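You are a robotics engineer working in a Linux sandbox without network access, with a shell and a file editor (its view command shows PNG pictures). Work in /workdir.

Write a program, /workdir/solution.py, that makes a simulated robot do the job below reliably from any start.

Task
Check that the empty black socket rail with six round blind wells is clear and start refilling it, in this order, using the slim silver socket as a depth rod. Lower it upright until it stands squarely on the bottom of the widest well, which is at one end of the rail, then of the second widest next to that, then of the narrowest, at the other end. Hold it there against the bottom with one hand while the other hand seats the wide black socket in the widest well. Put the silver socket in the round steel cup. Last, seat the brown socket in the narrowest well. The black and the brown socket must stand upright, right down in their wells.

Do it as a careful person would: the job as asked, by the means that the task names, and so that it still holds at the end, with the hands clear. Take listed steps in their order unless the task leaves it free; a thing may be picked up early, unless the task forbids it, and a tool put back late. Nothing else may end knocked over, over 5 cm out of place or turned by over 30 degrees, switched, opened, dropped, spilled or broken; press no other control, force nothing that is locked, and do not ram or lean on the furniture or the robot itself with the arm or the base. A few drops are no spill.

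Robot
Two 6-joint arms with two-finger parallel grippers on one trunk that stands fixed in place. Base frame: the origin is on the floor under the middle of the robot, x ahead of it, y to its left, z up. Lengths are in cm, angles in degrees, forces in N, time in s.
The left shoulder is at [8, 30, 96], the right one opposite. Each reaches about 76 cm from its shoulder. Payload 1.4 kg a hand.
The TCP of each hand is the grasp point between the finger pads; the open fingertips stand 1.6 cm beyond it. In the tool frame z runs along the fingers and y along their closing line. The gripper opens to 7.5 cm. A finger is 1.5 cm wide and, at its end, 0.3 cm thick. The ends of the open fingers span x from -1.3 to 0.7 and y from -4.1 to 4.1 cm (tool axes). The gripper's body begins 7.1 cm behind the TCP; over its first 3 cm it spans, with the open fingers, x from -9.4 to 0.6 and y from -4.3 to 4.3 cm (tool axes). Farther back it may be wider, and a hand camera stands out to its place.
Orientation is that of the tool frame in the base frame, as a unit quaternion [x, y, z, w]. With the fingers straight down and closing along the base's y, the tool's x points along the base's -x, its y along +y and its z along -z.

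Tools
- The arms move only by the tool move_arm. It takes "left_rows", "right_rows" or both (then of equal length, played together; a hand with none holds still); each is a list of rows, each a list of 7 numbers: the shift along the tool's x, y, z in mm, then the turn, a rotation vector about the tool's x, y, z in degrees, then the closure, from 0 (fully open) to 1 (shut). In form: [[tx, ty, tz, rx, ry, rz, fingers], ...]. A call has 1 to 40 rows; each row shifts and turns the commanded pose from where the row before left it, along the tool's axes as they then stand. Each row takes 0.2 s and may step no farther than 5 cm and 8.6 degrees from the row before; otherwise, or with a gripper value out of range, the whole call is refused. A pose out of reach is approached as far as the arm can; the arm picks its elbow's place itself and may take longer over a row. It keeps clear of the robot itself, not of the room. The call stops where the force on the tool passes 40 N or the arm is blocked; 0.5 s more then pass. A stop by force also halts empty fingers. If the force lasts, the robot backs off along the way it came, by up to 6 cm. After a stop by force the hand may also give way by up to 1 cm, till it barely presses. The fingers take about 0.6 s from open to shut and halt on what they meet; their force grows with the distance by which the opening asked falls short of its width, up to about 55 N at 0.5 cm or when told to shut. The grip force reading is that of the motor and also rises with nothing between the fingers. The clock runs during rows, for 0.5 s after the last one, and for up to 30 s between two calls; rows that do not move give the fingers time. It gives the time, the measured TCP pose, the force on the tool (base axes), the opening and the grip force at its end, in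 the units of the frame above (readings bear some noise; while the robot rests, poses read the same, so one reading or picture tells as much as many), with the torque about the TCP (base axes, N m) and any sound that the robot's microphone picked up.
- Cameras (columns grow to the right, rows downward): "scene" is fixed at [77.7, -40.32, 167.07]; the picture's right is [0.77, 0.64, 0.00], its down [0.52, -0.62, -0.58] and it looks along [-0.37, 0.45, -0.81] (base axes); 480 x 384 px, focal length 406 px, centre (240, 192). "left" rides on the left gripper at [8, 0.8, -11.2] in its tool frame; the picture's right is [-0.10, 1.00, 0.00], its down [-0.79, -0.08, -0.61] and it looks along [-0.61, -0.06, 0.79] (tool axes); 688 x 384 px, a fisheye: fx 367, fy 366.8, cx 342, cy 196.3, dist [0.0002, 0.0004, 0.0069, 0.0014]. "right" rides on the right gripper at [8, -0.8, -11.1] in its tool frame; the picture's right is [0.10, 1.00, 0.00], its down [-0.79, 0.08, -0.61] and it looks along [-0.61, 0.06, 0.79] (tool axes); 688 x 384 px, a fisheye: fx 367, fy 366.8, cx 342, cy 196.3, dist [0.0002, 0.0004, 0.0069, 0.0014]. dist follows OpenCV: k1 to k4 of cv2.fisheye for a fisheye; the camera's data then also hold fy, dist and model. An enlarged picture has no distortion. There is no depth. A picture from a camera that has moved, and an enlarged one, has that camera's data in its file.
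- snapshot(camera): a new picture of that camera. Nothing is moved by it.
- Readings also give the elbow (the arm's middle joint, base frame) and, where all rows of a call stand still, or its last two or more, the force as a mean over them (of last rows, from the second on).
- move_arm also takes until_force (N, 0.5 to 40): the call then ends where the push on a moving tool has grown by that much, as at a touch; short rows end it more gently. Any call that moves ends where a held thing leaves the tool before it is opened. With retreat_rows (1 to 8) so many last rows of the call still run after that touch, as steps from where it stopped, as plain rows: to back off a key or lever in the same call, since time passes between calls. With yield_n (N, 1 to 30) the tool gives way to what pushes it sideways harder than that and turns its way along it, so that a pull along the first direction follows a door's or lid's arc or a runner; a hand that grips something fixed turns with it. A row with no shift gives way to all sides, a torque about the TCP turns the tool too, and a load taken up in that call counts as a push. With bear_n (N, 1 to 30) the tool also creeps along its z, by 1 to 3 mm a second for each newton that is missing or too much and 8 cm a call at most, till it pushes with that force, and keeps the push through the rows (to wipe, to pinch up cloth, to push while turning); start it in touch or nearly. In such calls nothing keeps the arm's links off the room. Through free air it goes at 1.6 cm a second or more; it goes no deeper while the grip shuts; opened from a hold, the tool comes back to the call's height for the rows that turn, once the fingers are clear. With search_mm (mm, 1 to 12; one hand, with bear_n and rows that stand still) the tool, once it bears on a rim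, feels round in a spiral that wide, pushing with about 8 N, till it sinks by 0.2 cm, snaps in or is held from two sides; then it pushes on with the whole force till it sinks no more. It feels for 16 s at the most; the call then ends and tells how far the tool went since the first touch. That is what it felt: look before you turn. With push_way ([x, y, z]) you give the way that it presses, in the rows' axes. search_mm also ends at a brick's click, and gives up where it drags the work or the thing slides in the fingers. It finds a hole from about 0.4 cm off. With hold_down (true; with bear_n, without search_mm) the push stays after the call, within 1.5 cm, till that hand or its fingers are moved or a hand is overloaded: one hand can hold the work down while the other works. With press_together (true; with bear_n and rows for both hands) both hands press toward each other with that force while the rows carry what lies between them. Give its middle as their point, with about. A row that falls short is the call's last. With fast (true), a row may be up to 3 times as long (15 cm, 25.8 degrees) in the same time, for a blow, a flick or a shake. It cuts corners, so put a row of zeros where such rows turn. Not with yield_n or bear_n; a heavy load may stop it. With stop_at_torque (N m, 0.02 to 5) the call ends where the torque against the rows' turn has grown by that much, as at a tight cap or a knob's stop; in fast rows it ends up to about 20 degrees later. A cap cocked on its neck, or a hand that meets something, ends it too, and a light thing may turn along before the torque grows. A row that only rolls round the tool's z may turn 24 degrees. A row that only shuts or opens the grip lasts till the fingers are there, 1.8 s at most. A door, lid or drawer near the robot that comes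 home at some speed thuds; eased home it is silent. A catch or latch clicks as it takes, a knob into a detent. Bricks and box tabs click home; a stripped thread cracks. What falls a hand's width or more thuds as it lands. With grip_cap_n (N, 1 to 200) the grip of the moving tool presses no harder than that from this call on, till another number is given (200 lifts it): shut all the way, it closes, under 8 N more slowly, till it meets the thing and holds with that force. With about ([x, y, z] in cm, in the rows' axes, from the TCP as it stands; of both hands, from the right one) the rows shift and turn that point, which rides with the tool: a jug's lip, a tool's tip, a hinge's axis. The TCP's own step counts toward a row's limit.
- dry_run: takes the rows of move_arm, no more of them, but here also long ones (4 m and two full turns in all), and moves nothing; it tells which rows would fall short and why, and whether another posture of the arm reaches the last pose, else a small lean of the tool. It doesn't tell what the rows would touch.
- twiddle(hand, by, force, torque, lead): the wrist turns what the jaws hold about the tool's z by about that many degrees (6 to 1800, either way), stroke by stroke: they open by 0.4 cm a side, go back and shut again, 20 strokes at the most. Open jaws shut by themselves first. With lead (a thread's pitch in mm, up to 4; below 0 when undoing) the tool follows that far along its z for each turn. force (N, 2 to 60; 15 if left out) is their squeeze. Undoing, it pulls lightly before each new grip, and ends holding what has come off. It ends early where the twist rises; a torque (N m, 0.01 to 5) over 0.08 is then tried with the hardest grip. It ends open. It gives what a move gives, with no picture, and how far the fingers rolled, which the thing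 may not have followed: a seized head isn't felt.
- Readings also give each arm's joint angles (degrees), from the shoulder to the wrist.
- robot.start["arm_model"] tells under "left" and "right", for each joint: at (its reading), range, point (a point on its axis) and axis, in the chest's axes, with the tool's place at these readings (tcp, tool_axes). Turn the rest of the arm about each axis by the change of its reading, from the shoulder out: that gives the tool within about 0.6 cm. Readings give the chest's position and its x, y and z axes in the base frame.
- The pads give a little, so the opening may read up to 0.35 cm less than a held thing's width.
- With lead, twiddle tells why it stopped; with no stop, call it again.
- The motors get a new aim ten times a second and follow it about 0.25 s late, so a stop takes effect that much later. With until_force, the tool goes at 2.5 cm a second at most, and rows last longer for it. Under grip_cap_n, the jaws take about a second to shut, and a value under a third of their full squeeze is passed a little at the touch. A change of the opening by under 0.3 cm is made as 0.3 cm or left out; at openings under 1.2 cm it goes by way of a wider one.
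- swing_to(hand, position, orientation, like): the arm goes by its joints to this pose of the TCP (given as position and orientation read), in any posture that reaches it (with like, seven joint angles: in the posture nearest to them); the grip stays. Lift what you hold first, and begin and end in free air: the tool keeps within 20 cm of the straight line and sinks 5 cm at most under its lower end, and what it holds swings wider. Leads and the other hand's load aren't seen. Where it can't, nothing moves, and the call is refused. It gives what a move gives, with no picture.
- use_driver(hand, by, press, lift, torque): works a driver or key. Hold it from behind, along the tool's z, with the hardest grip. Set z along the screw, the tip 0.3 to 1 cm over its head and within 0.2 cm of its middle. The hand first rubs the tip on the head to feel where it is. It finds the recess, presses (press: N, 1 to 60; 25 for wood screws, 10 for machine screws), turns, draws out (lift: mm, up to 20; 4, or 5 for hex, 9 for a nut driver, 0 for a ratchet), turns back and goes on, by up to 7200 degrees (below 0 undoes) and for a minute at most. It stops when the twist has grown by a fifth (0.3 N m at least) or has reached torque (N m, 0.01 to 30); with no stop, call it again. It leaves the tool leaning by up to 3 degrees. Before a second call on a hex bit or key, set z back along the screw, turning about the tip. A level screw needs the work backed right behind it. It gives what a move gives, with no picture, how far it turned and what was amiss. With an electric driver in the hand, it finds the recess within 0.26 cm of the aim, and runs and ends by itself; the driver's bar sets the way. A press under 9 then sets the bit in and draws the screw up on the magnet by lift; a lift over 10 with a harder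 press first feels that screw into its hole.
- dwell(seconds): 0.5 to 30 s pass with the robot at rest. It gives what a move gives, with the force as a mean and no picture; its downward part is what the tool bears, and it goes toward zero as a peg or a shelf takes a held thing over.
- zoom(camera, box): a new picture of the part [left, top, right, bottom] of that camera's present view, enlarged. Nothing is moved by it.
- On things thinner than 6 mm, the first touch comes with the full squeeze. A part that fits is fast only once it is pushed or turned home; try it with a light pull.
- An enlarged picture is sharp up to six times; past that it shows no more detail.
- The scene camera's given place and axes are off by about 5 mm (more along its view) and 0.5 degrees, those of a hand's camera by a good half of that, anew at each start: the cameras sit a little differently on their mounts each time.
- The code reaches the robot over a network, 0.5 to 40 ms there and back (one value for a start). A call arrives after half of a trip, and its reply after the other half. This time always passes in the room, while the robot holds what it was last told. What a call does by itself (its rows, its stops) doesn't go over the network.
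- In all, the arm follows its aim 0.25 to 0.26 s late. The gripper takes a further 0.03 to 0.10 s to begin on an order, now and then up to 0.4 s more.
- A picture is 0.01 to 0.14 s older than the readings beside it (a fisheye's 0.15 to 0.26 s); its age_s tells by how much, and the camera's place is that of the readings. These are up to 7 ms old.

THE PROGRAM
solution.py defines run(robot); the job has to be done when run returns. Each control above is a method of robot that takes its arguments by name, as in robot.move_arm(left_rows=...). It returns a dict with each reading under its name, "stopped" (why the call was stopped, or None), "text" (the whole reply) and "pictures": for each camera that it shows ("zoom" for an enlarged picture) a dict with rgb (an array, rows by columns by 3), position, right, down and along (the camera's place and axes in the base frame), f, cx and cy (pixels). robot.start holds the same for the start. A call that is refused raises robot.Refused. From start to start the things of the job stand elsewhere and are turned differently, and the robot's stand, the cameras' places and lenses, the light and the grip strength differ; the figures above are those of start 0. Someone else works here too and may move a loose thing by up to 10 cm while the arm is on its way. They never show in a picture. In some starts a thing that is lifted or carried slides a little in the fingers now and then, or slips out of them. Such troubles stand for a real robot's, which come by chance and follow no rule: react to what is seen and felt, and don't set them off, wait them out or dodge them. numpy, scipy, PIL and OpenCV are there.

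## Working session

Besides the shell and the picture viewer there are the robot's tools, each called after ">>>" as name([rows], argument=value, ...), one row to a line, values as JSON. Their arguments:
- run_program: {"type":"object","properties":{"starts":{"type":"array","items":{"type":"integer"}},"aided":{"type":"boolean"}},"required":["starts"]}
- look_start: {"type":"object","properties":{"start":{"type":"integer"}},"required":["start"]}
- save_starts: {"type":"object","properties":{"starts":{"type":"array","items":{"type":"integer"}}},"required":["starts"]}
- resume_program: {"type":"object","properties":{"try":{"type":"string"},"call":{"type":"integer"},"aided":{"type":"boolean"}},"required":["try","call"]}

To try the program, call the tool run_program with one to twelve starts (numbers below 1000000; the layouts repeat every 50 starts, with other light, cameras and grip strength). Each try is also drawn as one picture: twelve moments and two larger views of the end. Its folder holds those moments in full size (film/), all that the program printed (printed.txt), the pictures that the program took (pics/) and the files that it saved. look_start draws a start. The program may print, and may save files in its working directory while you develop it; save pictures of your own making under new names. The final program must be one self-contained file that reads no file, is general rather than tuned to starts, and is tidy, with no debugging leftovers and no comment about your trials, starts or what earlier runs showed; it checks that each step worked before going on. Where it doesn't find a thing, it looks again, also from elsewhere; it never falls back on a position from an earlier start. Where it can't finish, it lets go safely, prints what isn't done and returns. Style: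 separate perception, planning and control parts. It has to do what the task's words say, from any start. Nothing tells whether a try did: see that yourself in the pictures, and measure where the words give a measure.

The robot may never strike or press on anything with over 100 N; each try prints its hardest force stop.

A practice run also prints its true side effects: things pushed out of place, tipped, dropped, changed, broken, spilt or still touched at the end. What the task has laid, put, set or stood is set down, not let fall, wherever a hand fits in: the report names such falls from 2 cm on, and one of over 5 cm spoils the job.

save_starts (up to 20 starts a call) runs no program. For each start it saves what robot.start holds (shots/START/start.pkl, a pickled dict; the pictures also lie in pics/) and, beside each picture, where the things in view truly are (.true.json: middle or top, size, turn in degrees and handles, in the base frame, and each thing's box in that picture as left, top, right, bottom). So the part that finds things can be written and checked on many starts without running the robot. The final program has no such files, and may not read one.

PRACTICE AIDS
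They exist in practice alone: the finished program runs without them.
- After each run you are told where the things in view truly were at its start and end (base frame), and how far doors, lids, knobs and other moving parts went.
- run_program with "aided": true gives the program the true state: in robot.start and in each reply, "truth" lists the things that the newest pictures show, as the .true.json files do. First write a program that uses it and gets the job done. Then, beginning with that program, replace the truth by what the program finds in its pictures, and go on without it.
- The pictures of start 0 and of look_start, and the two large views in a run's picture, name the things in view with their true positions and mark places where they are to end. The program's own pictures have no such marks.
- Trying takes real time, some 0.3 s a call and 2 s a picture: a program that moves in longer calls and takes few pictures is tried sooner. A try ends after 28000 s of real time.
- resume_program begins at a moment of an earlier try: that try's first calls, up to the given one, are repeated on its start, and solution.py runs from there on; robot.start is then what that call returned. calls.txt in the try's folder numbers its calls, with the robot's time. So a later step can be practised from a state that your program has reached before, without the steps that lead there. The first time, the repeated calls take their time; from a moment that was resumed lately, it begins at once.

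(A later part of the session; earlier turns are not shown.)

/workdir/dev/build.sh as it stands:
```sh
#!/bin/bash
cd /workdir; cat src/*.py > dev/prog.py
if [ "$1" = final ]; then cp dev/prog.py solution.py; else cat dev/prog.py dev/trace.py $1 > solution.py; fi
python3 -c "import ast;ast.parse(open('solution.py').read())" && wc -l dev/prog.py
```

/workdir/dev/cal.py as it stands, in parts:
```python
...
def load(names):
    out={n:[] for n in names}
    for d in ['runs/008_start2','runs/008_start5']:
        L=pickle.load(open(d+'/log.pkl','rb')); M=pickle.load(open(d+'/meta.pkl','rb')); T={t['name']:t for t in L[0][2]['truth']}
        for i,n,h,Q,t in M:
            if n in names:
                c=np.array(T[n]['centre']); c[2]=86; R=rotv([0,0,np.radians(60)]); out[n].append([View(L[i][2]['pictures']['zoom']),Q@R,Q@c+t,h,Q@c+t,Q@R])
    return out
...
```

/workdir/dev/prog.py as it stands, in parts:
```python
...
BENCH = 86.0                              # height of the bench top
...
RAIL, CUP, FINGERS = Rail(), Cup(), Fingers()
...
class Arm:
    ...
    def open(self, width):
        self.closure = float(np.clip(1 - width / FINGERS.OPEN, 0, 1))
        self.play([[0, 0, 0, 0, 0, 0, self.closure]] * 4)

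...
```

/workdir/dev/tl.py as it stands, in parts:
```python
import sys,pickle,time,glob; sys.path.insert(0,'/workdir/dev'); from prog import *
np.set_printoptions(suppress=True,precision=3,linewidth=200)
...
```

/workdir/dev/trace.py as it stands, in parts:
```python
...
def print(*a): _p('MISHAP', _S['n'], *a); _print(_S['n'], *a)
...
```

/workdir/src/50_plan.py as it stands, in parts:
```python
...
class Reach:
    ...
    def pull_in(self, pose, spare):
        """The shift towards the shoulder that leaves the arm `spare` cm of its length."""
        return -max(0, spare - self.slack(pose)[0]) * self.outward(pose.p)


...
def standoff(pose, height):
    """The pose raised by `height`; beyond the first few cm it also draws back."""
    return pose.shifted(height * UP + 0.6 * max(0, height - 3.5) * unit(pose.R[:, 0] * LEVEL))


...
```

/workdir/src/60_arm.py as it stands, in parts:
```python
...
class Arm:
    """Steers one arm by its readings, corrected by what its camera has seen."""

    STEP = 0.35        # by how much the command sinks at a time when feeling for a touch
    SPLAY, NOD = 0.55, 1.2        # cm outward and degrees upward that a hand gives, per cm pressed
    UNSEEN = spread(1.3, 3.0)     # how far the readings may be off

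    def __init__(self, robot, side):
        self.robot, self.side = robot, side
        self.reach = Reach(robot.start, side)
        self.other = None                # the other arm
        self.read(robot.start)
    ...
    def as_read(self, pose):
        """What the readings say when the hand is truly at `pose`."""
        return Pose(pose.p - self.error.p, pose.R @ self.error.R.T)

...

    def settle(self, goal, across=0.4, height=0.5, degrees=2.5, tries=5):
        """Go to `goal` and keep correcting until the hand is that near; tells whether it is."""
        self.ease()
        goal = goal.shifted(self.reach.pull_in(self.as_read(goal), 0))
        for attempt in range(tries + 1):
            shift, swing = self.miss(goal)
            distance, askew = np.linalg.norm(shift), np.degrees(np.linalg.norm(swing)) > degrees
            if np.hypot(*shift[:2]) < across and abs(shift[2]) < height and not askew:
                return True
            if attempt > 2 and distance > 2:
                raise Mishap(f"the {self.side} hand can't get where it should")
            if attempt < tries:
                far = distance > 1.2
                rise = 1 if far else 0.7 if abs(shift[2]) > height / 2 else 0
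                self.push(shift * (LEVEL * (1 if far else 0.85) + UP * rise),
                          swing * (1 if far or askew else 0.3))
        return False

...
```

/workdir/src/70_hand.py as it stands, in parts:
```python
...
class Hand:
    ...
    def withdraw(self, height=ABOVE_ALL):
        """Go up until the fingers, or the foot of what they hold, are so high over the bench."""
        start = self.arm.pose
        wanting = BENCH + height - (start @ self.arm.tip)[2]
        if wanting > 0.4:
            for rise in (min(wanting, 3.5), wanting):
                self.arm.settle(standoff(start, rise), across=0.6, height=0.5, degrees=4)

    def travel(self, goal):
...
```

```bash
cd /workdir; cat > /tmp/c.py <<'E'
import pickle, numpy as np, re, glob, os
from scipy.spatial.transform import Rotation as Ro
np.set_printoptions(suppress=True, precision=1, linewidth=200)
tot=0
for run in sorted(glob.glob('runs/02[4-9]*')+glob.glob('runs/03*')):
    if not os.path.exists(run+'/trace.pkl'): continue
    tot+=1
    ends=[(int(l.split()[0]),l.split()[2]) for l in open(run+'/trace.txt') if ' END ' in l]
    M=pickle.load(open(run+'/trace.pkl','rb'))['moves']; prev=None; out=[]
    for n,name,kw,o in M:
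        for side in ('left','right'):
            if prev and side+'_rows' in kw and min(o[side+'_joint angles'][3],prev[side+'_joint angles'][3])<24:
                R=Ro.from_quat(prev[side+'_orientation']); c=R.apply(np.array(kw[side+'_rows'])[:,:3].sum(0))/10
                d=np.array(o[side+'_position'])-prev[side+'_position']
                ph=[e for e in ends if e[0]<=n]
                out.append(f"{n}{side[0]}({ph[-1][1][:5] if ph else ''}) J{o[side+'_joint angles'][3]:.0f} z{o[side+'_position'][2]:.0f} {c[2]:+.1f}>{d[2]:+.1f}")
        if 'left_position' in o: prev=o
    if out: print(run[5:],len(out),' | '.join(out[:7]))
print(tot)
E
python3 /tmp/c.py | cut -c1-260
```

```text
026_start107 4 307r(seat) J23 z94 +3.5>+2.6 | 308r(seat) J24 z94 +0.6>-0.0 | 309r(seat) J22 z96 +0.6>+1.7 | 310r(seat) J29 z95 -0.6>-0.6
030_start178 10 288l(let_d) J21 z89 -1.6>-3.4 | 289l(let_d) J22 z93 +1.8>+3.5 | 290l(let_d) J22 z93 -1.7>-0.2 | 291l(let_d) J22 z91 -1.5>-1.9 | 293l(let_d) J22 z91 -1.7>-0.0 | 294l(let_d) J24 z90 -1.7>-0.6 | 297l(let_d) J22 z88 -0.6>-1.8
031_start178 10 256l(seat) J18 z94 +2.3>+1.7 | 257l(seat) J16 z95 +0.4>+1.6 | 258l(seat) J28 z96 -0.7>+0.2 | 259l(seat) J17 z91 -1.3>-4.2 | 261l(seat) J17 z97 +2.5>+5.7 | 262l(seat) J17 z96 -3.2>-1.2 | 263l(seat) J18 z92 -2.0>-4.7
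92
```

```bash
cd /workdir; cat > /tmp/e.py <<'E'
import sys; sys.path.insert(0,'/workdir/dev'); from ed import *
rep('src/70_hand.py',
('''        wanting = BENCH + height - (start @ self.arm.tip)[2]
        if wanting > 0.4:
            for rise in (min(wanting, 3.5), wanting):
                self.arm.settle(standoff(start, rise), across=0.6, height=0.5, degrees=4)
''','''        present = (start @ self.arm.tip)[2] - BENCH
        if present < height - 0.4:
            if present < CUP.RIM:       # it may be inside or round something
                self.arm.settle(standoff(start, min(height - present, 3.5)), across=0.6, degrees=4)
            self.arm.settle(standoff(start, height - present), across=0.6, degrees=4, spare=1.2)
'''))
rep('src/60_arm.py',
('''    def settle(self, goal, across=0.4, height=0.5, degrees=2.5, tries=5):
        """Go to `goal` and keep correcting until the hand is that near; tells whether it is."""
''','''    def settle(self, goal, across=0.4, height=0.5, degrees=2.5, spare=0.0):
        """Go to `goal` and keep correcting until the hand is that near; tells whether it is.

        The goal is drawn in to leave `spare` cm of the arm's length; a stretched arm steers badly.
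        """
'''),
('pull_in(self.as_read(goal), 0)','pull_in(self.as_read(goal), spare)'),
('range(tries + 1)','range(self.CORRECTIONS + 1)'),
('if attempt < tries:','if attempt < self.CORRECTIONS:'),
('''    STEP = 0.35 ''','''    CORRECTIONS = 5    # the most moves that are spent on one goal
    STEP = 0.35 '''))
E
grep -n "tries" src/*.py; python3 /tmp/e.py; dev/build.sh; awk '$1>=326 && $1<=450 || /plan|shunt|MISHAP/' runs/031_start201/trace.txt | grep -v "silver socket \[4\|silver socket \[5" | cut -c1-170; awk '$1>=95 && $1<=175' runs/031_start201/trace.txt | grep -E "END|settle|ramp"| cut -c1-150
```

```text
src/60_arm.py:80:    def settle(self, goal, across=0.4, height=0.5, degrees=2.5, tries=5):
src/60_arm.py:84:        for attempt in range(tries + 1):
src/60_arm.py:91:            if attempt < tries:
1616 dev/prog.py
  plan black socket [65.95 12.51 86.  ] cost 1.06 tilt 51 slant 0 bite 1.9
  plan black socket [65.95 12.51 86.  ] cost 1.20 tilt 51 slant 0 bite 1.9
  plan brown socket [ 51.1 -14.9  86. ] cost 0.27 tilt 33 slant -0 bite 1.9
  plan brown socket [ 51.1 -14.9  86. ] cost 0.27 tilt 33 slant -0 bite 1.9
  326 settle r 1 calls EXC [-0.07 -0.01  0.16] 0.2
326 END seat right t=418.3 brown socket [ 51.7 -16.6  87.1] 90 rel [-15.78   3.94  -0.9 ] silver [ -6.42 -19.87   0.3 ] 0 EXC
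MISHAP 326 Mishap: the right arm stopped: stopped in row 4 (right hand): the held thing left the tool; the commanded pose is now the measured one.
  340 find socket rail (array([63.59, -6.04, 86.  ]), array([0., 0., 1.])) true [63.  -4.9 87.1] 0 -120.0 sc 0.78 sh 1.00 next 0.57
  340 find steel cup (array([ 79.17, -21.11,  86.  ]), array([-0., -0.,  1.])) true [ 78.3 -20.   88.5] 0 -133.0 sc 0.83 sh 1.00 next 0.31
  340 find brown socket (array([ 52.63, -17.78,  87.15]), array([ 0.47, -0.88, -0.  ])) true [ 51.9 -16.5  87.1] 90 28.0 sc 0.48 sh 1.00 next 0.46
  plan brown socket [ 51.69 -16.01  87.15] (inf, None)
  shunt (array([ 52.35, -17.93,  88.31]), array([48.21, -7.67, 88.31]), 'turn 15 tilt 20')
  343 sight r brown  sc 0.63 sh 1.00 ppc  33 tipz 96.75 d [ 0.38 -1.42  0.37] [3.  1.6 1.8] err [ 0.56 -2.36  0.36] [-4.8 -1.1 -1.5] 
  346 sight r brown  sc 0.60 sh 1.00 ppc  69 tipz 92.23 d [-0.01  0.58 -0.25] [-1.  -0.5 -0.8] err [ 0.54 -1.78  0.12] [-3.5 -1.1 -1.2] 
  348 sight r brown  sc 0.56 sh 1.00 ppc  90 tipz 89.90 d [-0.02  0.32 -0.04] [-0.4 -0.2 -0.2] err [ 0.52 -1.46  0.08] [-2.9 -1.1 -1.2] 
  352 sight r brown  sc 0.57 sh 1.00 ppc  95 tipz 87.63 d [ 0.01  0.05 -0.08] [-0.4 -0.2  0.2] err [ 0.54 -1.41 -0.  ] [-2.5 -1.1 -1.5] 
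  356 settle r 4 calls True [-0.04 -0.    0.11] 0.3
  357 sight r brown  sc 0.54 sh 1.00 ppc 102 tipz 87.07 d [0.   0.02 0.03] [-0.  -0.  -0.3] err [ 0.54 -1.4   0.03] [-2.4 -1.1 -1.2] 
  358 sight r brown  sc 0.52 sh 1.00 ppc 113 tipz 87.05 d [ 0.01  0.   -0.01] [-0.  -0.  -0.1] err [ 0.55 -1.4   0.01] [-2.3 -1.1 -1.2] 
  362 grip  r brown  sc 0.61/0.60 mer 0.44/0.45 sh 0.75 w 3.95 foot [0.09 2.03 1.12] d [-0.01  0.04  0.06] 2.7 lean 92.1 true 90 est-true [ 0.11  0.14 -0.08]
363 END pick right t=488.8 brown socket [ 51.8 -16.6  89.1] 90 rel [-15.73   3.85   1.1 ] silver [ -6.42 -19.87   0.3 ] 0 
  363 ramp [3. 3.]
  375 sink r 11 calls load [-0.41 -0.22 -1.01] miss [-0.01 -0.12  0.12] 0.6
378 END let_down right t=507.1 brown socket [48.  -6.7 87.1] 90 rel [-9.06 12.09 -0.9 ] silver [ -6.42 -19.87   0.3 ] 0 
  395 find socket rail (array([63.59, -6.04, 86.  ]), array([ 0., -0.,  1.])) true [63.  -4.9 87.1] 0 -120.0 sc 0.79 sh 1.00 next 0.55
  395 find steel cup (array([ 79.17, -21.11,  86.  ]), array([-0., -0.,  1.])) true [ 78.3 -20.   88.5] 0 -133.0 sc 0.83 sh 1.00 next 0.29
  395 find brown socket (array([48.62, -7.93, 87.15]), array([ 0.23, -0.97,  0.  ])) true [48.  -6.7 87.1] 90 14.0 sc 0.69 sh 1.00 next 0.58
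  plan brown socket [48.15 -5.99 87.15] cost 1.74 tilt 36 slant 78 bite 2.9
  plan brown socket [48.15 -5.99 87.15] cost 1.74 tilt 36 slant 78 bite 2.9
  397 sight r brown  sc 0.55 sh 1.00 ppc  33 tipz 97.31 d [-0.11 -0.33  1.1 ] [2.9 0.7 0.4] err [ 0.43 -1.72  1.11] [-2.1  1.8 -1.5] 
  plan brown socket [48.15 -5.99 87.15] cost 1.59 tilt 36 slant 78 bite 2.9
  401 sight r brown  sc 0.55 sh 1.00 ppc  77 tipz 91.55 d [ 0.05  0.37 -0.23] [-1.1 -0.3  0.4] err [ 0.48 -1.35  0.88] [-1.9  0.7 -1.8] 
  403 sight r brown  sc 0.66 sh 1.00 ppc  98 tipz 90.04 d [ 0.09 -0.03 -0.47] [0.7 0.2 0.2] err [ 0.57 -1.37  0.41] [-1.8  1.4 -1.9] 
  408 settle r 5 calls True [0.09 0.03 0.21] 0.5
  409 sight r brown  sc 0.71 sh 1.00 ppc  90 tipz 87.85 d [ 0.13 -0.11  0.11] [ 0.6  0.2 -0. ] err [ 0.7  -1.49  0.52] [-1.8  2.  -1.9] 
  413 settle r 4 calls True [ 0.05  0.09 -0.03] 0.4
  414 sight r brown  sc 0.73 sh 1.00 ppc 103 tipz 87.15 d [ 0.07 -0.11 -0.02] [-0.  -0.  -0.1] err [ 0.77 -1.6   0.49] [-1.9  2.  -1.8] 
  417 sight r brown  sc 0.73 sh 1.00 ppc 107 tipz 86.92 d [ 0.    0.03 -0.13] [-0.3 -0.1 -0.1] err [ 0.77 -1.57  0.37] [-1.9  1.7 -1.7] 
  421 grip  r brown  sc 0.79/0.79 mer 0.58/0.58 sh 0.74 w 2.21 foot [2.4 0.  2.6] d [ 0.01 -0.02 -0.  ] 0.6 lean 90.0 true 90 est-true [0.09 0.11 0.08]
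422 END pick right t=574.0 brown socket [48.  -6.8 89.4] 90 rel [-9.15 12.04  1.4 ] silver [ -6.42 -19.87   0.3 ] 0 
  426 grip  r brown  sc 0.83/0.84 mer 0.61/0.61 sh 0.73 w 2.21 foot [2.4  0.   2.59] d [ 0.    0.   -0.01] 0.0 lean 1.8 true 1 est-true [0.21 0.04 0.87]
  440 sink r 14 calls load [-1.34 -0.67 -2.33] miss [-0.15 -0.1  -0.74] 1.0
  445 sight r brown  sc 0.72 sh 1.00 ppc  51 tipz 91.41 d [-0.29  0.08 -0.83] [-0.5 -2.4 -0. ] err [ 0.49 -1.49 -0.47] [-1.6 -0.7 -2.2] 
446 END stand right t=607.1 brown socket [47.7 -4.8 88. ] 0 rel [-7.56 13.3   0.  ] silver [ -6.42 -19.87   0.3 ] 0 
  plan brown socket [48.32 -6.02 86.  ] cost 0.29 tilt 33 slant 0 bite 1.9
  plan brown socket [48.32 -6.02 86.  ] cost 0.27 tilt 33 slant 0 bite 1.9
118 END stand left t=156.3 silver socket [47.3 -0.1 88.5] 0 rel [-3.61 16.05  0.  ] silver [-3.61 16.05  0.  ] 0 
140 END pick right t=195.6 silver socket [47.2 -0.1 89.6] 1 rel [-3.66 16.13  1.1 ] silver [-3.66 16.13  1.1 ] 1 
160 END stand right t=217.1 silver socket [47.6  0.  88.5] 0 rel [-3.37 15.84  0.  ] silver [-3.37 15.84  0.  ] 0 
  172 settle r 4 calls True [ 0.02 -0.03  0.06] 0.4
```

```bash
cd /workdir; cat dev/x22.py; ls -t dev/x*.py
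```

```text
def _topple(job, hand, socket, rng):
    def action():
        hand.fetch(socket, [hand.planner.on_bench(socket, job.world.places[socket].p if socket in job.world.places else hand.source, (0,))])
    job.attempt(hand, socket, action)
    place = hand.arm.pose @ hand.grip.pose
    out = hand.arm.reach.outward(place.p)
    ax = yaw(rng.choice([-90, 90, 180, -135, 135] if place.p[0] > 47 else [-60, 60, -40, 40])) @ np.cross(UP, out)
    ang = {SILVER: 22, BROWN: 42, BLACK: 58}[socket]
    goal = hand.arm.pose.turned(turn(np.radians(ang) * ax), place.p)
    goal = goal.shifted((BENCH + socket.radius * 0.8 + 0.5 - place.p[2]) * UP)
    with suppress(Mishap):
        hand.arm.settle(goal.shifted(2 * UP), 1, 1, 6, 2)
        hand.arm.settle(goal, 1, 0.4, 6, 2)
    hand.release(); hand.arm.open(7.5); hand.arm.wait(2)
    hand.arm.robot.zoom(camera='scene', box=[0, 0, 480, 384])
    _p('TOPPLED', socket.name, _S['truth'].get(_N[socket.name]))
def _run(robot):
    job = Job(robot); job.prepare()
    rng = np.random.default_rng(int(abs(job.world.places[RAIL].p[0]) * 1000))
    for hand, socket in ((job.filler, SILVER), (job.holder, BROWN), (job.filler, BLACK)):
        try:
            _topple(job, hand, socket, rng)
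        except Mishap as m:
            print('topple failed', m); continue
        for k in range(2):
            try:
                job.recover(hand, socket, []); break
            except Mishap as m:
                print('recover:', m)
        hand.park()
        hand.arm.robot.zoom(camera='scene', box=[0, 0, 480, 384])
        _p('RESULT', socket.name, *_true(socket)); print('RESULT', socket.name, *_true(socket))
dev/x22.py
dev/x20.py
dev/x1.py
```

```bash
cd /workdir; sed -i 's/1, 1, 6, 2)/1, 1, 6)/; s/1, 0.4, 6, 2)/1, 0.4, 6)/' dev/x22.py; dev/build.sh dev/x22.py
```

```text
1616 dev/prog.py
```

>>> run_program(starts=[205,211,218,223,228,234], aided=true)

```text
start 205: the program ran to its end; ended at 625 s after 404 calls; force stops 0; side effects: none; picture: runs/032_start205/film.png
truly, at the start (base frame, cm): deep socket middle [44.1, 1.2, 88.5], turned -72.0 degrees; 21 mm well of the 14 to 21 mm rail top [62.0, 6.9, 86.4], turned -120.0 degrees; 19 mm well of the 14 to 21 mm rail top [60.2, 3.8, 86.4], turned -120.0 degrees; 14 mm well of the 14 to 21 mm rail top [53.8, -7.3, 86.4], turned -120.0 degrees; impact socket middle [60.7, 22.8, 87.5], turned 148.0 degrees; steel parts cup middle [73.5, -19.0, 88.5], turned -148.0 degrees; wrench socket middle [60.0, -20.3, 88.0], turned 156.0 degrees; angle iron middle [39.5, -36.3, 87.5], turned -90.0 degrees; box of staples middle [41.5, 36.0, 87.7], turned -80.0 degrees; wire wheel eye shield middle [43.4, 44.5, 107.3], turned to -0.0 degrees (shut 0.0, open 70.0); wire wheel middle [53.0, 44.5, 98.5], turned to 0.0 degrees (shut 0.0, open 360.0); tape measure middle [53.9, -46.8, 89.5], turned -50.0 degrees; grinder switch middle [46.1, 56.0, 89.6], turned to -0.0 degrees (shut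 0.0, open 50.0); socket rail middle [58.0, 0.0, 87.1], turned -120.0 degrees
truly, at the end (base frame, cm): deep socket middle [48.5, 10.9, 88.5], turned -7.0 degrees; 21 mm well of the 14 to 21 mm rail top [62.0, 6.9, 86.4], turned -120.0 degrees; 19 mm well of the 14 to 21 mm rail top [60.2, 3.8, 86.4], turned -120.0 degrees; 14 mm well of the 14 to 21 mm rail top [53.8, -7.3, 86.4], turned -120.0 degrees; impact socket middle [61.2, 22.9, 87.5], turned 135.0 degrees; steel parts cup middle [73.5, -19.0, 88.5], turned -148.0 degrees; wrench socket middle [47.7, -13.7, 88.0], turned 1.0 degrees; box of staples middle [41.5, 36.0, 87.7], turned -80.0 degrees; wire wheel eye shield middle [43.4, 44.5, 107.3], turned to -0.0 degrees (shut 0.0, open 70.0); angle iron middle [39.5, -36.3, 87.5], turned -90.0 degrees; wire wheel middle [53.0, 44.5, 98.5], turned to 0.0 degrees (shut 0.0, open 360.0); grinder switch middle [46.1, 56.0, 89.6], turned to -0.0 degrees (shut 0.0, open 50.0); tape measure middle [53.9, -46.8, 89.5], turned -50.0 degrees; socket rail middle [58.0, 0.0, 87.1], turned -120.0 degrees
truly, parts that move: wire wheel eye shield turns from 0 (shut) to 70 (open) degrees: -0 at the start, -0 to -0 on the way, -0 at the end; wire wheel turns from 0 (shut) to 360 (open) degrees: 0 at the start, 0 to 0 on the way, 0 at the end; grinder switch turns from 0 (shut) to 50 (open) degrees: -0 at the start, -0 to -0 on the way, -0 at the end
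187 RESULT silver socket [48.5 10.9 88.5] 0
349 RESULT brown socket [ 47.7 -13.7  88. ] 0
404 RESULT black socket [61.2 22.9 87.5] 0

start 211: the program ran to its end; ended at 519 s after 303 calls; force stops 0; side effects: none; picture: runs/032_start211/film.png
truly, at the start (base frame, cm): deep socket middle [51.5, -1.9, 88.5], turned -4.0 degrees; 21 mm well of the 14 to 21 mm rail top [67.0, 6.9, 86.4], turned -120.0 degrees; 19 mm well of the 14 to 21 mm rail top [65.2, 3.8, 86.4], turned -120.0 degrees; 14 mm well of the 14 to 21 mm rail top [58.8, -7.3, 86.4], turned -120.0 degrees; impact socket middle [47.9, 15.8, 87.5], turned -179.0 degrees; steel parts cup middle [71.1, -19.0, 88.5], turned 162.0 degrees; wrench socket middle [50.0, -22.1, 88.0], turned 70.0 degrees; angle iron middle [44.5, -36.3, 87.5], turned -90.0 degrees; box of staples middle [46.5, 36.0, 87.7], turned -80.0 degrees; wire wheel middle [58.0, 44.5, 98.5], turned to 0.0 degrees (shut 0.0, open 360.0); tape measure middle [58.9, -46.8, 89.5], turned -50.0 degrees; grinder switch middle [51.1, 56.0, 89.6], turned to -0.0 degrees (shut 0.0, open 50.0); socket rail middle [63.0, 0.0, 87.1], turned -120.0 degrees
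truly, at the end (base frame, cm): deep socket middle [51.7, -2.3, 88.5], turned -1.0 degrees; 21 mm well of the 14 to 21 mm rail top [67.0, 6.9, 86.4], turned -120.0 degrees; 19 mm well of the 14 to 21 mm rail top [65.2, 3.8, 86.4], turned -120.0 degrees; 14 mm well of the 14 to 21 mm rail top [58.8, -7.3, 86.4], turned -120.0 degrees; impact socket middle [-165.2, 42.8, 5.5], turned 24.0 degrees; steel parts cup middle [71.1, -19.0, 88.5], turned 162.0 degrees; wrench socket middle [50.6, -14.6, 88.0], turned -70.0 degrees; box of staples middle [46.5, 36.0, 87.7], turned -80.0 degrees; angle iron middle [43.7, -36.3, 87.5], turned -88.0 degrees; socket rail middle [63.0, 0.0, 87.1], turned -120.0 degrees; wire wheel middle [58.0, 44.5, 98.5], turned to 0.0 degrees (shut 0.0, open 360.0); tape measure middle [58.9, -46.8, 89.5], turned -50.0 degrees; grinder switch middle [51.1, 56.0, 89.6], turned to -0.0 degrees (shut 0.0, open 50.0)
truly, parts that move: wire wheel turns from 0 (shut) to 360 (open) degrees: 0 at the start, 0 to 0 on the way, 0 at the end; grinder switch turns from 0 (shut) to 50 (open) degrees: -0 at the start, -0 to -0 on the way, -0 at the end
64 recover: the silver socket is not where it was
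79 RESULT silver socket [51.7 -2.3 88.5] 0
255 RESULT brown socket [ 50.6 -14.6  88. ] 0
296 recover: the left hand can't get where it should
300 recover: the left hand can't get where it should
303 ^^^^^^^^^^^^^^^^^^^^^
  File "solution.py", line 1655, in f
    try: r = g(self, *a, **k); return r
             ~^^^^^^^^^^^^^^^
  File "solution.py", line 1021, in settle
    raise Mishap(f"the {self.side} hand can't get where it should")
<run_path>.Mishap: the left hand can't get where it should

start 218: the program ran to its end; ended at 691 s after 458 calls; force stops 0; side effects: rail i s8 is still touched; picture: runs/032_start218/film.png
truly, at the start (base frame, cm): deep socket middle [40.4, 7.6, 88.5], turned -58.0 degrees; 21 mm well of the 14 to 21 mm rail top [62.0, 6.9, 86.4], turned -120.0 degrees; 19 mm well of the 14 to 21 mm rail top [60.2, 3.8, 86.4], turned -120.0 degrees; 14 mm well of the 14 to 21 mm rail top [53.8, -7.3, 86.4], turned -120.0 degrees; impact socket middle [60.9, 18.7, 87.5], turned -82.0 degrees; steel parts cup middle [62.2, -28.2, 88.5], turned 101.0 degrees; wrench socket middle [44.1, -7.9, 88.0], turned -107.0 degrees; angle iron middle [39.5, -36.3, 87.5], turned -90.0 degrees; box of staples middle [41.5, 36.0, 87.7], turned -80.0 degrees; wire wheel eye shield middle [43.4, 44.5, 107.3], turned to -0.0 degrees (shut 0.0, open 70.0); wire wheel middle [53.0, 44.5, 98.5], turned to 0.0 degrees (shut 0.0, open 360.0); tape measure middle [53.9, -46.8, 89.5], turned -50.0 degrees; grinder switch middle [46.1, 56.0, 89.6], turned to -0.0 degrees (shut 0.0, open 50.0); socket rail middle [58.0, 0.0, 87.1], turned -120.0 degrees; grinding wheel eye shield middle [43.4, 67.5, 107.3], turned to -0.0 degrees (shut 0.0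, open 70.0); grinding wheel middle [53.0, 67.5, 98.5], turned to 0.0 degrees (shut 0.0, open 360.0)
truly, at the end (base frame, cm): deep socket middle [44.2, 2.1, 88.5], turned -151.0 degrees; 21 mm well of the 14 to 21 mm rail top [62.0, 6.9, 86.4], turned -120.0 degrees; 19 mm well of the 14 to 21 mm rail top [60.2, 3.8, 86.4], turned -120.0 degrees; 14 mm well of the 14 to 21 mm rail top [53.8, -7.3, 86.4], turned -120.0 degrees; impact socket middle [60.9, 18.7, 87.5], turned -82.0 degrees; steel parts cup middle [62.2, -28.2, 88.5], turned 101.0 degrees; wrench socket middle [43.0, -10.5, 87.1], turned -107.0 degrees; socket rail middle [58.0, 0.0, 87.1], turned -120.0 degrees; angle iron middle [39.5, -36.3, 87.5], turned -90.0 degrees; box of staples middle [41.5, 36.0, 87.7], turned -80.0 degrees; tape measure middle [53.9, -46.8, 89.5], turned -50.0 degrees; wire wheel middle [53.0, 44.5, 98.5], turned to 0.0 degrees (shut 0.0, open 360.0); wire wheel eye shield middle [43.4, 44.5, 107.3], turned to -0.0 degrees (shut 0.0, open 70.0)
truly, parts that move: wire wheel eye shield turns from 0 (shut) to 70 (open) degrees: -0 at the start, -0 to -0 on the way, -0 at the end; wire wheel turns from 0 (shut) to 360 (open) degrees: 0 at the start, 0 to 0 on the way, 0 at the end; grinder switch turns from 0 (shut) to 50 (open) degrees: -0 at the start, -0 to -0 on the way, -0 at the end; grinding wheel eye shield turns from 0 (shut) to 70 (open) degrees: -0 at the start, -0 to -0 on the way, -0 at the end; grinding wheel turns from 0 (shut) to 360 (open) degrees: 0 at the start, 0 to 0 on the way, 0 at the end
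166 recover: something is in the way of the silver socket
184 RESULT silver socket [ 28.6  30.  100.3] 35
222 recover: the right hand can't get where it should
226 recover: the right hand can't get where it should
233 RESULT brown socket [ 43.  -10.5  87.1] 90
247 Mishap: something is in the way of the silver socket.
275 Mishap: something is in the way of the silver socket.
305 Mishap: something is in the way of the silver socket.
336 Mishap: something is in the way of the silver socket.
368 Mishap: something is in the way of the silver socket.
399 Mishap: something is in the way of the silver socket.
429 Mishap: something is in the way of the silver socket.
458 Mishap: something is in the way of the silver socket.
458 topple failed something is in the way of the silver socket

start 223: the program ran to its end; ended at 385 s after 209 calls; force stops 0; side effects: none; picture: runs/032_start223/film.png
truly, at the start (base frame, cm): deep socket middle [45.5, 0.7, 88.5], turned 171.0 degrees; 21 mm well of the 14 to 21 mm rail top [67.0, 6.9, 86.4], turned -120.0 degrees; 19 mm well of the 14 to 21 mm rail top [65.2, 3.8, 86.4], turned -120.0 degrees; 14 mm well of the 14 to 21 mm rail top [58.8, -7.3, 86.4], turned -120.0 degrees; impact socket middle [43.4, 23.4, 87.5], turned 79.0 degrees; steel parts cup middle [71.2, -19.1, 88.5], turned 48.0 degrees; wrench socket middle [49.1, -10.1, 88.0], turned -97.0 degrees; angle iron middle [44.5, -36.3, 87.5], turned -90.0 degrees; box of staples middle [46.5, 36.0, 87.7], turned -80.0 degrees; wire wheel eye shield middle [48.4, 44.5, 107.3], turned to -0.0 degrees (shut 0.0, open 70.0); wire wheel middle [58.0, 44.5, 98.5], turned to 0.0 degrees (shut 0.0, open 360.0); tape measure middle [58.9, -46.8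, 89.5], turned -50.0 degrees; grinder switch middle [51.1, 56.0, 89.6], turned to -0.0 degrees (shut 0.0, open 50.0); socket rail middle [63.0, 0.0, 87.1], turned -120.0 degrees; grinding wheel eye shield middle [48.4, 67.5, 107.3], turned to -0.0 degrees (shut 0.0, open 70.0); grinding wheel middle [58.0, 67.5, 98.5], turned to 0.0 degrees (shut 0.0, open 360.0)
truly, at the end (base frame, cm): deep socket middle [47.7, 0.5, 86.7], turned -109.0 degrees; 21 mm well of the 14 to 21 mm rail top [67.0, 6.9, 86.4], turned -120.0 degrees; 19 mm well of the 14 to 21 mm rail top [65.2, 3.8, 86.4], turned -120.0 degrees; 14 mm well of the 14 to 21 mm rail top [58.8, -7.3, 86.4], turned -120.0 degrees; impact socket middle [42.5, 22.7, 87.5], turned 84.0 degrees; steel parts cup middle [71.2, -19.1, 88.5], turned 48.0 degrees; wrench socket middle [45.8, -8.0, 87.1], turned -97.0 degrees; box of staples middle [46.5, 36.0, 87.7], turned -80.0 degrees; angle iron middle [44.5, -36.3, 87.5], turned -90.0 degrees; wire wheel middle [58.0, 44.5, 98.5], turned to 0.0 degrees (shut 0.0, open 360.0); wire wheel eye shield middle [48.4, 44.5, 107.3], turned to -0.0 degrees (shut 0.0, open 70.0); socket rail middle [63.0, 0.0, 87.1], turned -120.0 degrees; grinder switch middle [51.1, 56.0, 89.6], turned to -0.0 degrees (shut 0.0, open 50.0); tape measure middle [58.9, -46.8, 89.5], turned -50.0 degrees; bench grinder cord middle [85.1, 36.2, 90.0]
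truly, parts that move: wire wheel eye shield turns from 0 (shut) to 70 (open) degrees: -0 at the start, -0 to -0 on the way, -0 at the end; wire wheel turns from 0 (shut) to 360 (open) degrees: 0 at the start, 0 to 0 on the way, 0 at the end; grinder switch turns from 0 (shut) to 50 (open) degrees: -0 at the start, -0 to -0 on the way, -0 at the end; grinding wheel eye shield turns from 0 (shut) to 70 (open) degrees: -0 at the start, -0 to -0 on the way, -0 at the end; grinding wheel turns from 0 (shut) to 360 (open) degrees: 0 at the start, 0 to 0 on the way, 0 at the end
67 recover: the left hand can't get where it should
83 recover: the left hand can't get where it should
86 RESULT silver socket [47.7  0.5 86.7] 90
92 Mishap: the brown socket is not where it was.
141 recover: the right hand can't get where it should
160 recover: the brown socket is not where it was
163 RESULT brown socket [45.8 -8.  87.1] 90
202 recover: the left hand can't get where it should
206 recover: the left hand can't get where it should
209 ^^^^^^^^^^^^^^^^^^^^^
  File "solution.py", line 1655, in f
    try: r = g(self, *a, **k); return r
             ~^^^^^^^^^^^^^^^
  File "solution.py", line 1021, in settle
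    raise Mishap(f"the {self.side} hand can't get where it should")
<run_path>.Mishap: the left hand can't get where it should

start 228: the program ran to its end; ended at 402 s after 235 calls; force stops 0; side effects: rail h s14 is still touched; picture: runs/032_start228/film.png
truly, at the start (base frame, cm): deep socket middle [47.0, -10.0, 88.5], turned -92.0 degrees; 21 mm well of the 14 to 21 mm rail top [62.0, 6.9, 86.4], turned -120.0 degrees; 19 mm well of the 14 to 21 mm rail top [60.2, 3.8, 86.4], turned -120.0 degrees; 14 mm well of the 14 to 21 mm rail top [53.8, -7.3, 86.4], turned -120.0 degrees; impact socket middle [44.2, 8.7, 87.5], turned 41.0 degrees; steel parts cup middle [56.4, -34.6, 88.5], turned 47.0 degrees; wrench socket middle [45.3, -20.0, 88.0], turned -106.0 degrees; angle iron middle [39.5, -36.3, 87.5], turned -90.0 degrees; box of staples middle [41.5, 36.0, 87.7], turned -80.0 degrees; wire wheel middle [53.0, 44.5, 98.5], turned to 0.0 degrees (shut 0.0, open 360.0); tape measure middle [53.9, -46.8, 89.5], turned -50.0 degrees; grinder switch middle [46.1, 56.0, 89.6], turned to -0.0 degrees (shut 0.0, open 50.0); socket rail middle [58.0, 0.0, 87.1], turned -120.0 degrees; grinding wheel middle [53.0, 67.5, 98.5], turned to 0.0 degrees (shut 0.0, open 360.0)
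truly, at the end (base frame, cm): deep socket middle [48.0, -12.0, 86.7], turned -160.0 degrees; 21 mm well of the 14 to 21 mm rail top [62.0, 6.9, 86.4], turned -120.0 degrees; 19 mm well of the 14 to 21 mm rail top [60.2, 3.8, 86.4], turned -120.0 degrees; 14 mm well of the 14 to 21 mm rail top [53.8, -7.3, 86.4], turned -120.0 degrees; impact socket middle [38.2, 11.3, 87.5], turned 47.0 degrees; steel parts cup middle [56.4, -34.6, 88.5], turned 47.0 degrees; wrench socket middle [26.8, -29.6, 100.1], turned 84.0 degrees; angle iron middle [39.4, -36.3, 87.5], turned -90.0 degrees; box of staples middle [41.5, 36.0, 87.7], turned -80.0 degrees; wire wheel middle [53.0, 44.5, 98.5], turned to 0.0 degrees (shut 0.0, open 360.0); tape measure middle [53.9, -46.8, 89.5], turned -50.0 degrees; grinder switch middle [46.1, 56.0, 89.6], turned to -0.0 degrees (shut 0.0, open 50.0); socket rail middle [58.0, 0.0, 87.1], turned -120.0 degrees
truly, parts that move: wire wheel turns from 0 (shut) to 360 (open) degrees: 0 at the start, 0 to 0 on the way, 0 at the end; grinder switch turns from 0 (shut) to 50 (open) degrees: -0 at the start, -0 to -0 on the way, -0 at the end; grinding wheel turns from 0 (shut) to 360 (open) degrees: 0 at the start, 0 to 0 on the way, 0 at the end
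63 recover: the left hand can't get where it should
79 recover: the left hand can't get where it should
84 RESULT silver socket [ 46.8 -12.6  86.7] 90
115 recover: the right hand can't get where it should
185 recover: something is in the way of the brown socket
192 RESULT brown socket [ 26.9 -29.5 100.2] 42
224 recover: the left hand can't get where it should
228 recover: the left hand can't get where it should
235 RESULT black socket [38.2 11.3 87.5] 0

start 234: the program ran to its end; ended at 493 s after 280 calls; force stops 0; side effects: grinder wire shield was changed; picture: runs/032_start234/film.png
truly, at the start (base frame, cm): deep socket middle [40.5, 5.9, 88.5], turned 160.0 degrees; 21 mm well of the 14 to 21 mm rail top [62.0, 6.9, 86.4], turned -120.0 degrees; 19 mm well of the 14 to 21 mm rail top [60.2, 3.8, 86.4], turned -120.0 degrees; 14 mm well of the 14 to 21 mm rail top [53.8, -7.3, 86.4], turned -120.0 degrees; impact socket middle [49.0, 19.8, 87.5], turned 159.0 degrees; steel parts cup middle [61.1, -34.1, 88.5], turned -85.0 degrees; wrench socket middle [41.4, -2.9, 88.0], turned 76.0 degrees; angle iron middle [39.5, -36.3, 87.5], turned -90.0 degrees; box of staples middle [41.5, 36.0, 87.7], turned -80.0 degrees; wire wheel eye shield middle [43.4, 44.5, 107.3], turned to -0.0 degrees (shut 0.0, open 70.0); wire wheel middle [53.0, 44.5, 98.5], turned to 0.0 degrees (shut 0.0, open 360.0); tape measure middle [53.9, -46.8, 89.5], turned -50.0 degrees; grinder switch middle [46.1, 56.0, 89.6], turned to -0.0 degrees (shut 0.0, open 50.0); socket rail middle [58.0, 0.0, 87.1], turned -120.0 degrees; grinding wheel eye shield middle [43.4, 67.5, 107.3], turned to -0.0 degrees (shut 0.0, open 70.0); grinding wheel middle [53.0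, 67.5, 98.5], turned to 0.0 degrees (shut 0.0, open 360.0)
truly, at the end (base frame, cm): deep socket middle [43.7, 5.5, 86.7], turned 88.0 degrees; 21 mm well of the 14 to 21 mm rail top [62.0, 6.9, 86.4], turned -120.0 degrees; 19 mm well of the 14 to 21 mm rail top [60.2, 3.8, 86.4], turned -120.0 degrees; 14 mm well of the 14 to 21 mm rail top [53.8, -7.3, 86.4], turned -120.0 degrees; impact socket middle [53.2, 19.6, 87.5], turned 42.0 degrees; steel parts cup middle [61.1, -34.1, 88.5], turned -85.0 degrees; wrench socket middle [41.7, -0.9, 87.1], turned 172.0 degrees; angle iron middle [39.5, -36.3, 87.5], turned -90.0 degrees; box of staples middle [41.5, 36.0, 87.7], turned -80.0 degrees; wire wheel eye shield middle [43.3, 44.5, 111.7], turned to 62.0 degrees (shut 0.0, open 70.0); wire wheel middle [53.0, 44.5, 98.5], turned to 0.0 degrees (shut 0.0, open 360.0); tape measure middle [53.9, -46.8, 89.5], turned -50.0 degrees; grinder switch middle [46.1, 56.0, 89.6], turned to -0.0 degrees (shut 0.0, open 50.0); grinding wheel eye shield middle [43.4, 67.5, 107.3], turned to -0.0 degrees (shut 0.0, open 70.0)
truly, parts that move: wire wheel eye shield turns from 0 (shut) to 70 (open) degrees: -0 at the start, -0 to 62 on the way, 62 at the end; wire wheel turns from 0 (shut) to 360 (open) degrees: 0 at the start, 0 to 0 on the way, 0 at the end; grinder switch turns from 0 (shut) to 50 (open) degrees: -0 at the start, -0 to -0 on the way, -0 at the end; grinding wheel eye shield turns from 0 (shut) to 70 (open) degrees: -0 at the start, -0 to -0 on the way, -0 at the end; grinding wheel turns from 0 (shut) to 360 (open) degrees: 0 at the start, 0 to 0 on the way, 0 at the end
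63 recover: the silver socket is not where it was
85 recover: the left hand can't get where it should
88 RESULT silver socket [43.7  5.5 86.7] 90
120 recover: the right hand can't get where it should
124 recover: the right hand can't get where it should
130 RESULT brown socket [41.7 -0.9 87.1] 90
280 RESULT black socket [53.2 19.6 87.5] 0
```

```bash
cd /workdir; for s in 223 228 234; do echo == $s; grep -E "TOPPLED|settle .* (EXC|False)|MISHAP|shunt|plan .*8[67]\.[0-9]+\]|END|FAIL" runs/032_start$s/trace.txt | cut -c1-150 | sed 's/ silver \[.*//' | head -42; done
```

```text
== 223
 39 END pick left t=52.7 silver socket [45.7  0.6 91. ] 0 rel [-8.13 15.28  2.5 ]
TOPPLED silver socket {'name': 'deep socket', 'centre': [47.7, 0.5, 86.7], 'size': [1.5, 1.5, 5.0], 'yaw': -109.0, 'tilt': 90, 'foot_top_z': [85.8, 87
  plan silver socket [45.59  1.26 86.77] (inf, None)
  shunt (array([48.18,  1.09, 87.75]), array([44.19,  4.72, 87.75]), 'turn 91 tilt 40')
   67 settle l 3 calls EXC [-0.96 -0.25  1.51] 4.2
 67 END pick left t=117.9 silver socket [47.7  0.5 86.7] 90 rel [-7.22 13.5  -1.8 ]
MISHAP 67 recover: the left hand can't get where it should
  plan silver socket [45.57  1.21 86.77] (inf, None)
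  shunt (array([48.16,  1.08, 87.75]), array([44.19,  4.72, 87.75]), 'turn 90 tilt 40')
   83 settle l 3 calls EXC [-1.62 -0.51  1.86] 7.5
 83 END pick left t=167.5 silver socket [47.7  0.5 86.7] 90 rel [-7.22 13.5  -1.8 ]
MISHAP 83 recover: the left hand can't get where it should
MISHAP 86 RESULT silver socket [47.7  0.5 86.7] 90
   92 sight r brown  sc 0.03 sh 1.00 ppc  72 tipz 93.66 d [0. 0. 0.] [0. 0. 0.] err [0.   0.24 0.42] [ 0.8 -2.6 -0.4] FAIL
 92 END pick right t=185.1 silver socket [47.7  0.5 86.7] 90 rel [-7.22 13.5  -1.8 ]
MISHAP 92 Mishap: the brown socket is not where it was.
125 END pick right t=262.1 brown socket [46.8 -5.3 90. ] 0 rel [-12.69  11.38   2.  ]
  133 settle r 5 calls False [ 4.1   1.77 -0.91] 3.3
TOPPLED brown socket {'name': 'wrench socket', 'centre': [45.8, -8.0, 87.1], 'size': [2.3, 2.2, 4.0], 'yaw': -97.0, 'tilt': 90, 'foot_top_z': [86.0, 8
  141 settle r 3 calls EXC [0.39 0.09 2.  ] 0.6
MISHAP 141 recover: the right hand can't get where it should
  plan brown socket [49.89 -7.9  87.15] (inf, None)
  shunt (array([51.43, -7.23, 88.31]), array([43.66, -7.26, 88.31]), 'turn 82 tilt 20')
  160 sight r brown  sc 0.22 sh 1.00 ppc  42 tipz 95.96 d [0. 0. 0.] [0. 0. 0.] err [-0.34  0.37  0.16] [ 0.8 -1.6 -0.3] FAIL
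160 END pick right t=325.3 silver socket [47.7  0.5 86.7] 90 rel [-7.22 13.5  -1.8 ]
MISHAP 160 recover: the brown socket is not where it was
MISHAP 163 RESULT brown socket [45.8 -8.  87.1] 90
184 END pick left t=353.2 black socket [43.3 23.5 89.8] 0 rel [10.5  28.81  2.3 ]
  189 settle l 5 calls False [-0.03  0.24  1.8 ] 12.7
  194 settle l 5 calls False [0.99 0.52 0.56] 9.9
TOPPLED black socket {'name': 'impact socket', 'centre': [42.5, 22.7, 87.5], 'size': [3.2, 3.0, 3.0], 'yaw': 84.0, 'tilt': 0, 'foot_top_z': [86.0, 89.
  202 settle l 3 calls EXC [0.07 0.11 3.37] 0.2
MISHAP 202 recover: the left hand can't get where it should
  206 settle l 3 calls EXC [0.04 0.1  2.83] 0.6
MISHAP 206 recover: the left hand can't get where it should
  209 settle l 3 calls EXC [0.23 0.04 2.76] 0.7
MISHAP 209 ^^^^^^^^^^^^^^^^^^^^^
== 228
 37 END pick left t=50.7 silver socket [47.  -9.9 90.4] 1 rel [-14.07   4.58   1.9 ]
   41 settle l 3 calls EXC [ 0.13 -0.02 -2.81] 5.4
TOPPLED silver socket {'name': 'deep socket', 'centre': [46.8, -12.6, 86.7], 'size': [1.5, 1.5, 5.0], 'yaw': -170.0, 'tilt': 90, 'foot_top_z': [85.8, 
  plan silver socket [46.37 -9.75 86.77] (inf, None)
  shunt (array([ 45.98, -12.36,  87.62]), array([47.87,  5.02, 87.62]), 'turn 56 tilt 50')
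   63 settle l 3 calls EXC [ 0.09 -0.   -2.26] 3.7
 63 END pick left t=113.4 silver socket [ 46.8 -12.6  86.7] 90 rel [-16.51   3.4   -1.8 ]
MISHAP 63 recover: the left hand can't get where it should
  plan silver socket [46.37 -9.75 86.77] (inf, None)
  shunt (array([ 45.98, -12.37,  87.62]), array([47.86,  5.02, 87.62]), 'turn 56 tilt 50')
   79 settle l 3 calls EXC [ 0.57 -0.61  2.21] 2.8
 79 END pick left t=160.0 silver socket [ 46.8 -12.6  86.7] 90 rel [-16.51   3.4   -1.8 ]
MISHAP 79 recover: the left hand can't get where it should
MISHAP 84 RESULT silver socket [ 46.8 -12.6  86.7] 90
104 END pick right t=191.7 brown socket [ 45.3 -19.9  90.1] 0 rel [-23.58   1.05   2.1 ]
  107 settle r 3 calls EXC [-2.92 -0.47  1.36] 10.4
TOPPLED brown socket {'name': 'wrench socket', 'centre': [45.6, -16.5, 87.1], 'size': [2.3, 2.2, 4.0], 'yaw': -141.0, 'tilt': 90, 'foot_top_z': [86.0,
  115 settle r 3 calls EXC [ 0.35 -0.01  2.6 ] 0.3
MISHAP 115 recover: the right hand can't get where it should
  121 settle r 5 calls False [ 0.51 -0.03  1.63] 0.5
  plan brown socket [ 47.7  -17.34  87.15] cost 4.41 tilt 27 slant -70 bite 3.0
  plan brown socket [ 47.7  -17.34  87.15] cost 4.41 tilt 27 slant -70 bite 3.0
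  plan brown socket [ 47.7  -17.34  87.15] cost 4.41 tilt 27 slant -70 bite 3.0
  157 settle r 5 calls False [ 0.19 -0.04  0.29] 1.0
170 END pick right t=315.4 brown socket [ 46.7 -16.3  88.7] 89 rel [-19.77   1.64   0.7 ]
185 END stand right t=340.1 brown socket [ 47.4 -20.2  88.2] 11 rel [-22.79  -0.92   0.2 ]
MISHAP 185 recover: something is in the way of the brown socket
MISHAP 192 RESULT brown socket [ 26.9 -29.5 100.2] 42
213 END pick left t=374.4 black socket [44.1  8.8 89.3] 1 rel [ 0.67 16.44  1.8 ]
  216 settle l 3 calls EXC [ 5.25 -2.4   0.68] 22.4
TOPPLED black socket {'name': 'impact socket', 'centre': [38.2, 11.3, 87.5], 'size': [3.2, 3.0, 3.0], 'yaw': 47.0, 'tilt': 0, 'foot_top_z': [86.0, 89.
  224 settle l 3 calls EXC [ 0.26 -0.06  3.19] 0.6
MISHAP 224 recover: the left hand can't get where it should
  228 settle l 3 calls EXC [ 0.27 -0.    2.26] 1.2
MISHAP 228 recover: the left hand can't get where it should
  233 settle l 5 calls False [0.28 0.02 1.05] 1.0
MISHAP 235 RESULT black socket [38.2 11.3 87.5] 0
== 234
 40 END pick left t=51.9 silver socket [40.4  5.9 90.3] 1 rel [-3.69 18.19  1.8 ]
TOPPLED silver socket {'name': 'deep socket', 'centre': [43.7, 5.5, 86.7], 'size': [1.5, 1.5, 5.0], 'yaw': 88.0, 'tilt': 90, 'foot_top_z': [85.8, 87.7
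  plan silver socket [50.91 36.94 86.77] (inf, None)
  shunt (array([52.99, 35.52, 87.93]), array([56.45, 25.22, 87.93]), 'turn 83 tilt 20')
   63 sight l silver sc 0.27 sh 0.87 ppc  32 tipz 95.97 d [0. 0. 0.] [0. 0. 0.] err [ 0.47  0.12 -0.14] [-0.1  0.6  0.1] FAIL
 63 END pick left t=109.1 silver socket [43.7  5.5 86.7] 90 rel [-2.39 15.13 -1.8 ]
MISHAP 63 recover: the silver socket is not where it was
   85 settle l 3 calls EXC [ 1.27  2.48 -0.01] 5.2
MISHAP 85 recover: the left hand can't get where it should
MISHAP 88 RESULT silver socket [43.7  5.5 86.7] 90
106 END pick right t=206.6 brown socket [41.5 -3.  89.9] 1 rel [-10.85  12.79   1.9 ]
TOPPLED brown socket {'name': 'wrench socket', 'centre': [41.7, -0.9, 87.1], 'size': [2.3, 2.2, 4.0], 'yaw': 172.0, 'tilt': 90, 'foot_top_z': [85.7, 8
  120 settle r 3 calls EXC [0.27 0.45 3.02] 0.7
MISHAP 120 recover: the right hand can't get where it should
  124 settle r 3 calls EXC [0.11 0.21 2.04] 1.1
MISHAP 124 recover: the right hand can't get where it should
MISHAP 130 RESULT brown socket [41.7 -0.9 87.1] 90
149 END pick left t=257.1 black socket [49.  19.8 89.4] 1 rel [12.65 17.69  1.9 ]
TOPPLED black socket {'name': 'impact socket', 'centre': [46.2, 21.1, 87.5], 'size': [3.2, 3.0, 3.0], 'yaw': -58.0, 'tilt': 90, 'foot_top_z': [85.3, 8
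  plan black socket [49.01 22.05 87.59] (inf, None)
  shunt (array([47.68, 21.35, 88.79]), array([48.02, 18.91, 88.79]), 'turn 28 tilt 10')
195 END pick left t=355.2 black socket [46.1 21.  89.5] 89 rel [12.24 20.81  2.  ]
208 END let_down left t=371.5 black socket [46.3 18.6 87.5] 90 rel [10.26 19.43  0.  ]
  plan black socket [48.26 19.87 87.59] cost 6.23 tilt 27 slant 75 bite 1.5
  plan black socket [48.26 19.87 87.59] cost 6.23 tilt 27 slant 75 bite 1.5
  plan black socket [48.26 19.87 87.59] cost 6.23 tilt 27 slant 75 bite 1.5
242 END pick left t=429.2 black socket [46.3 18.6 89.6] 90 rel [10.26 19.43  2.1 ]
265 END stand left t=461.1 black socket [53.2 19.6 87.5] 0 rel [14.57 13.96  0.  ]
MISHAP 280 RESULT black socket [53.2 19.6 87.5] 0
```

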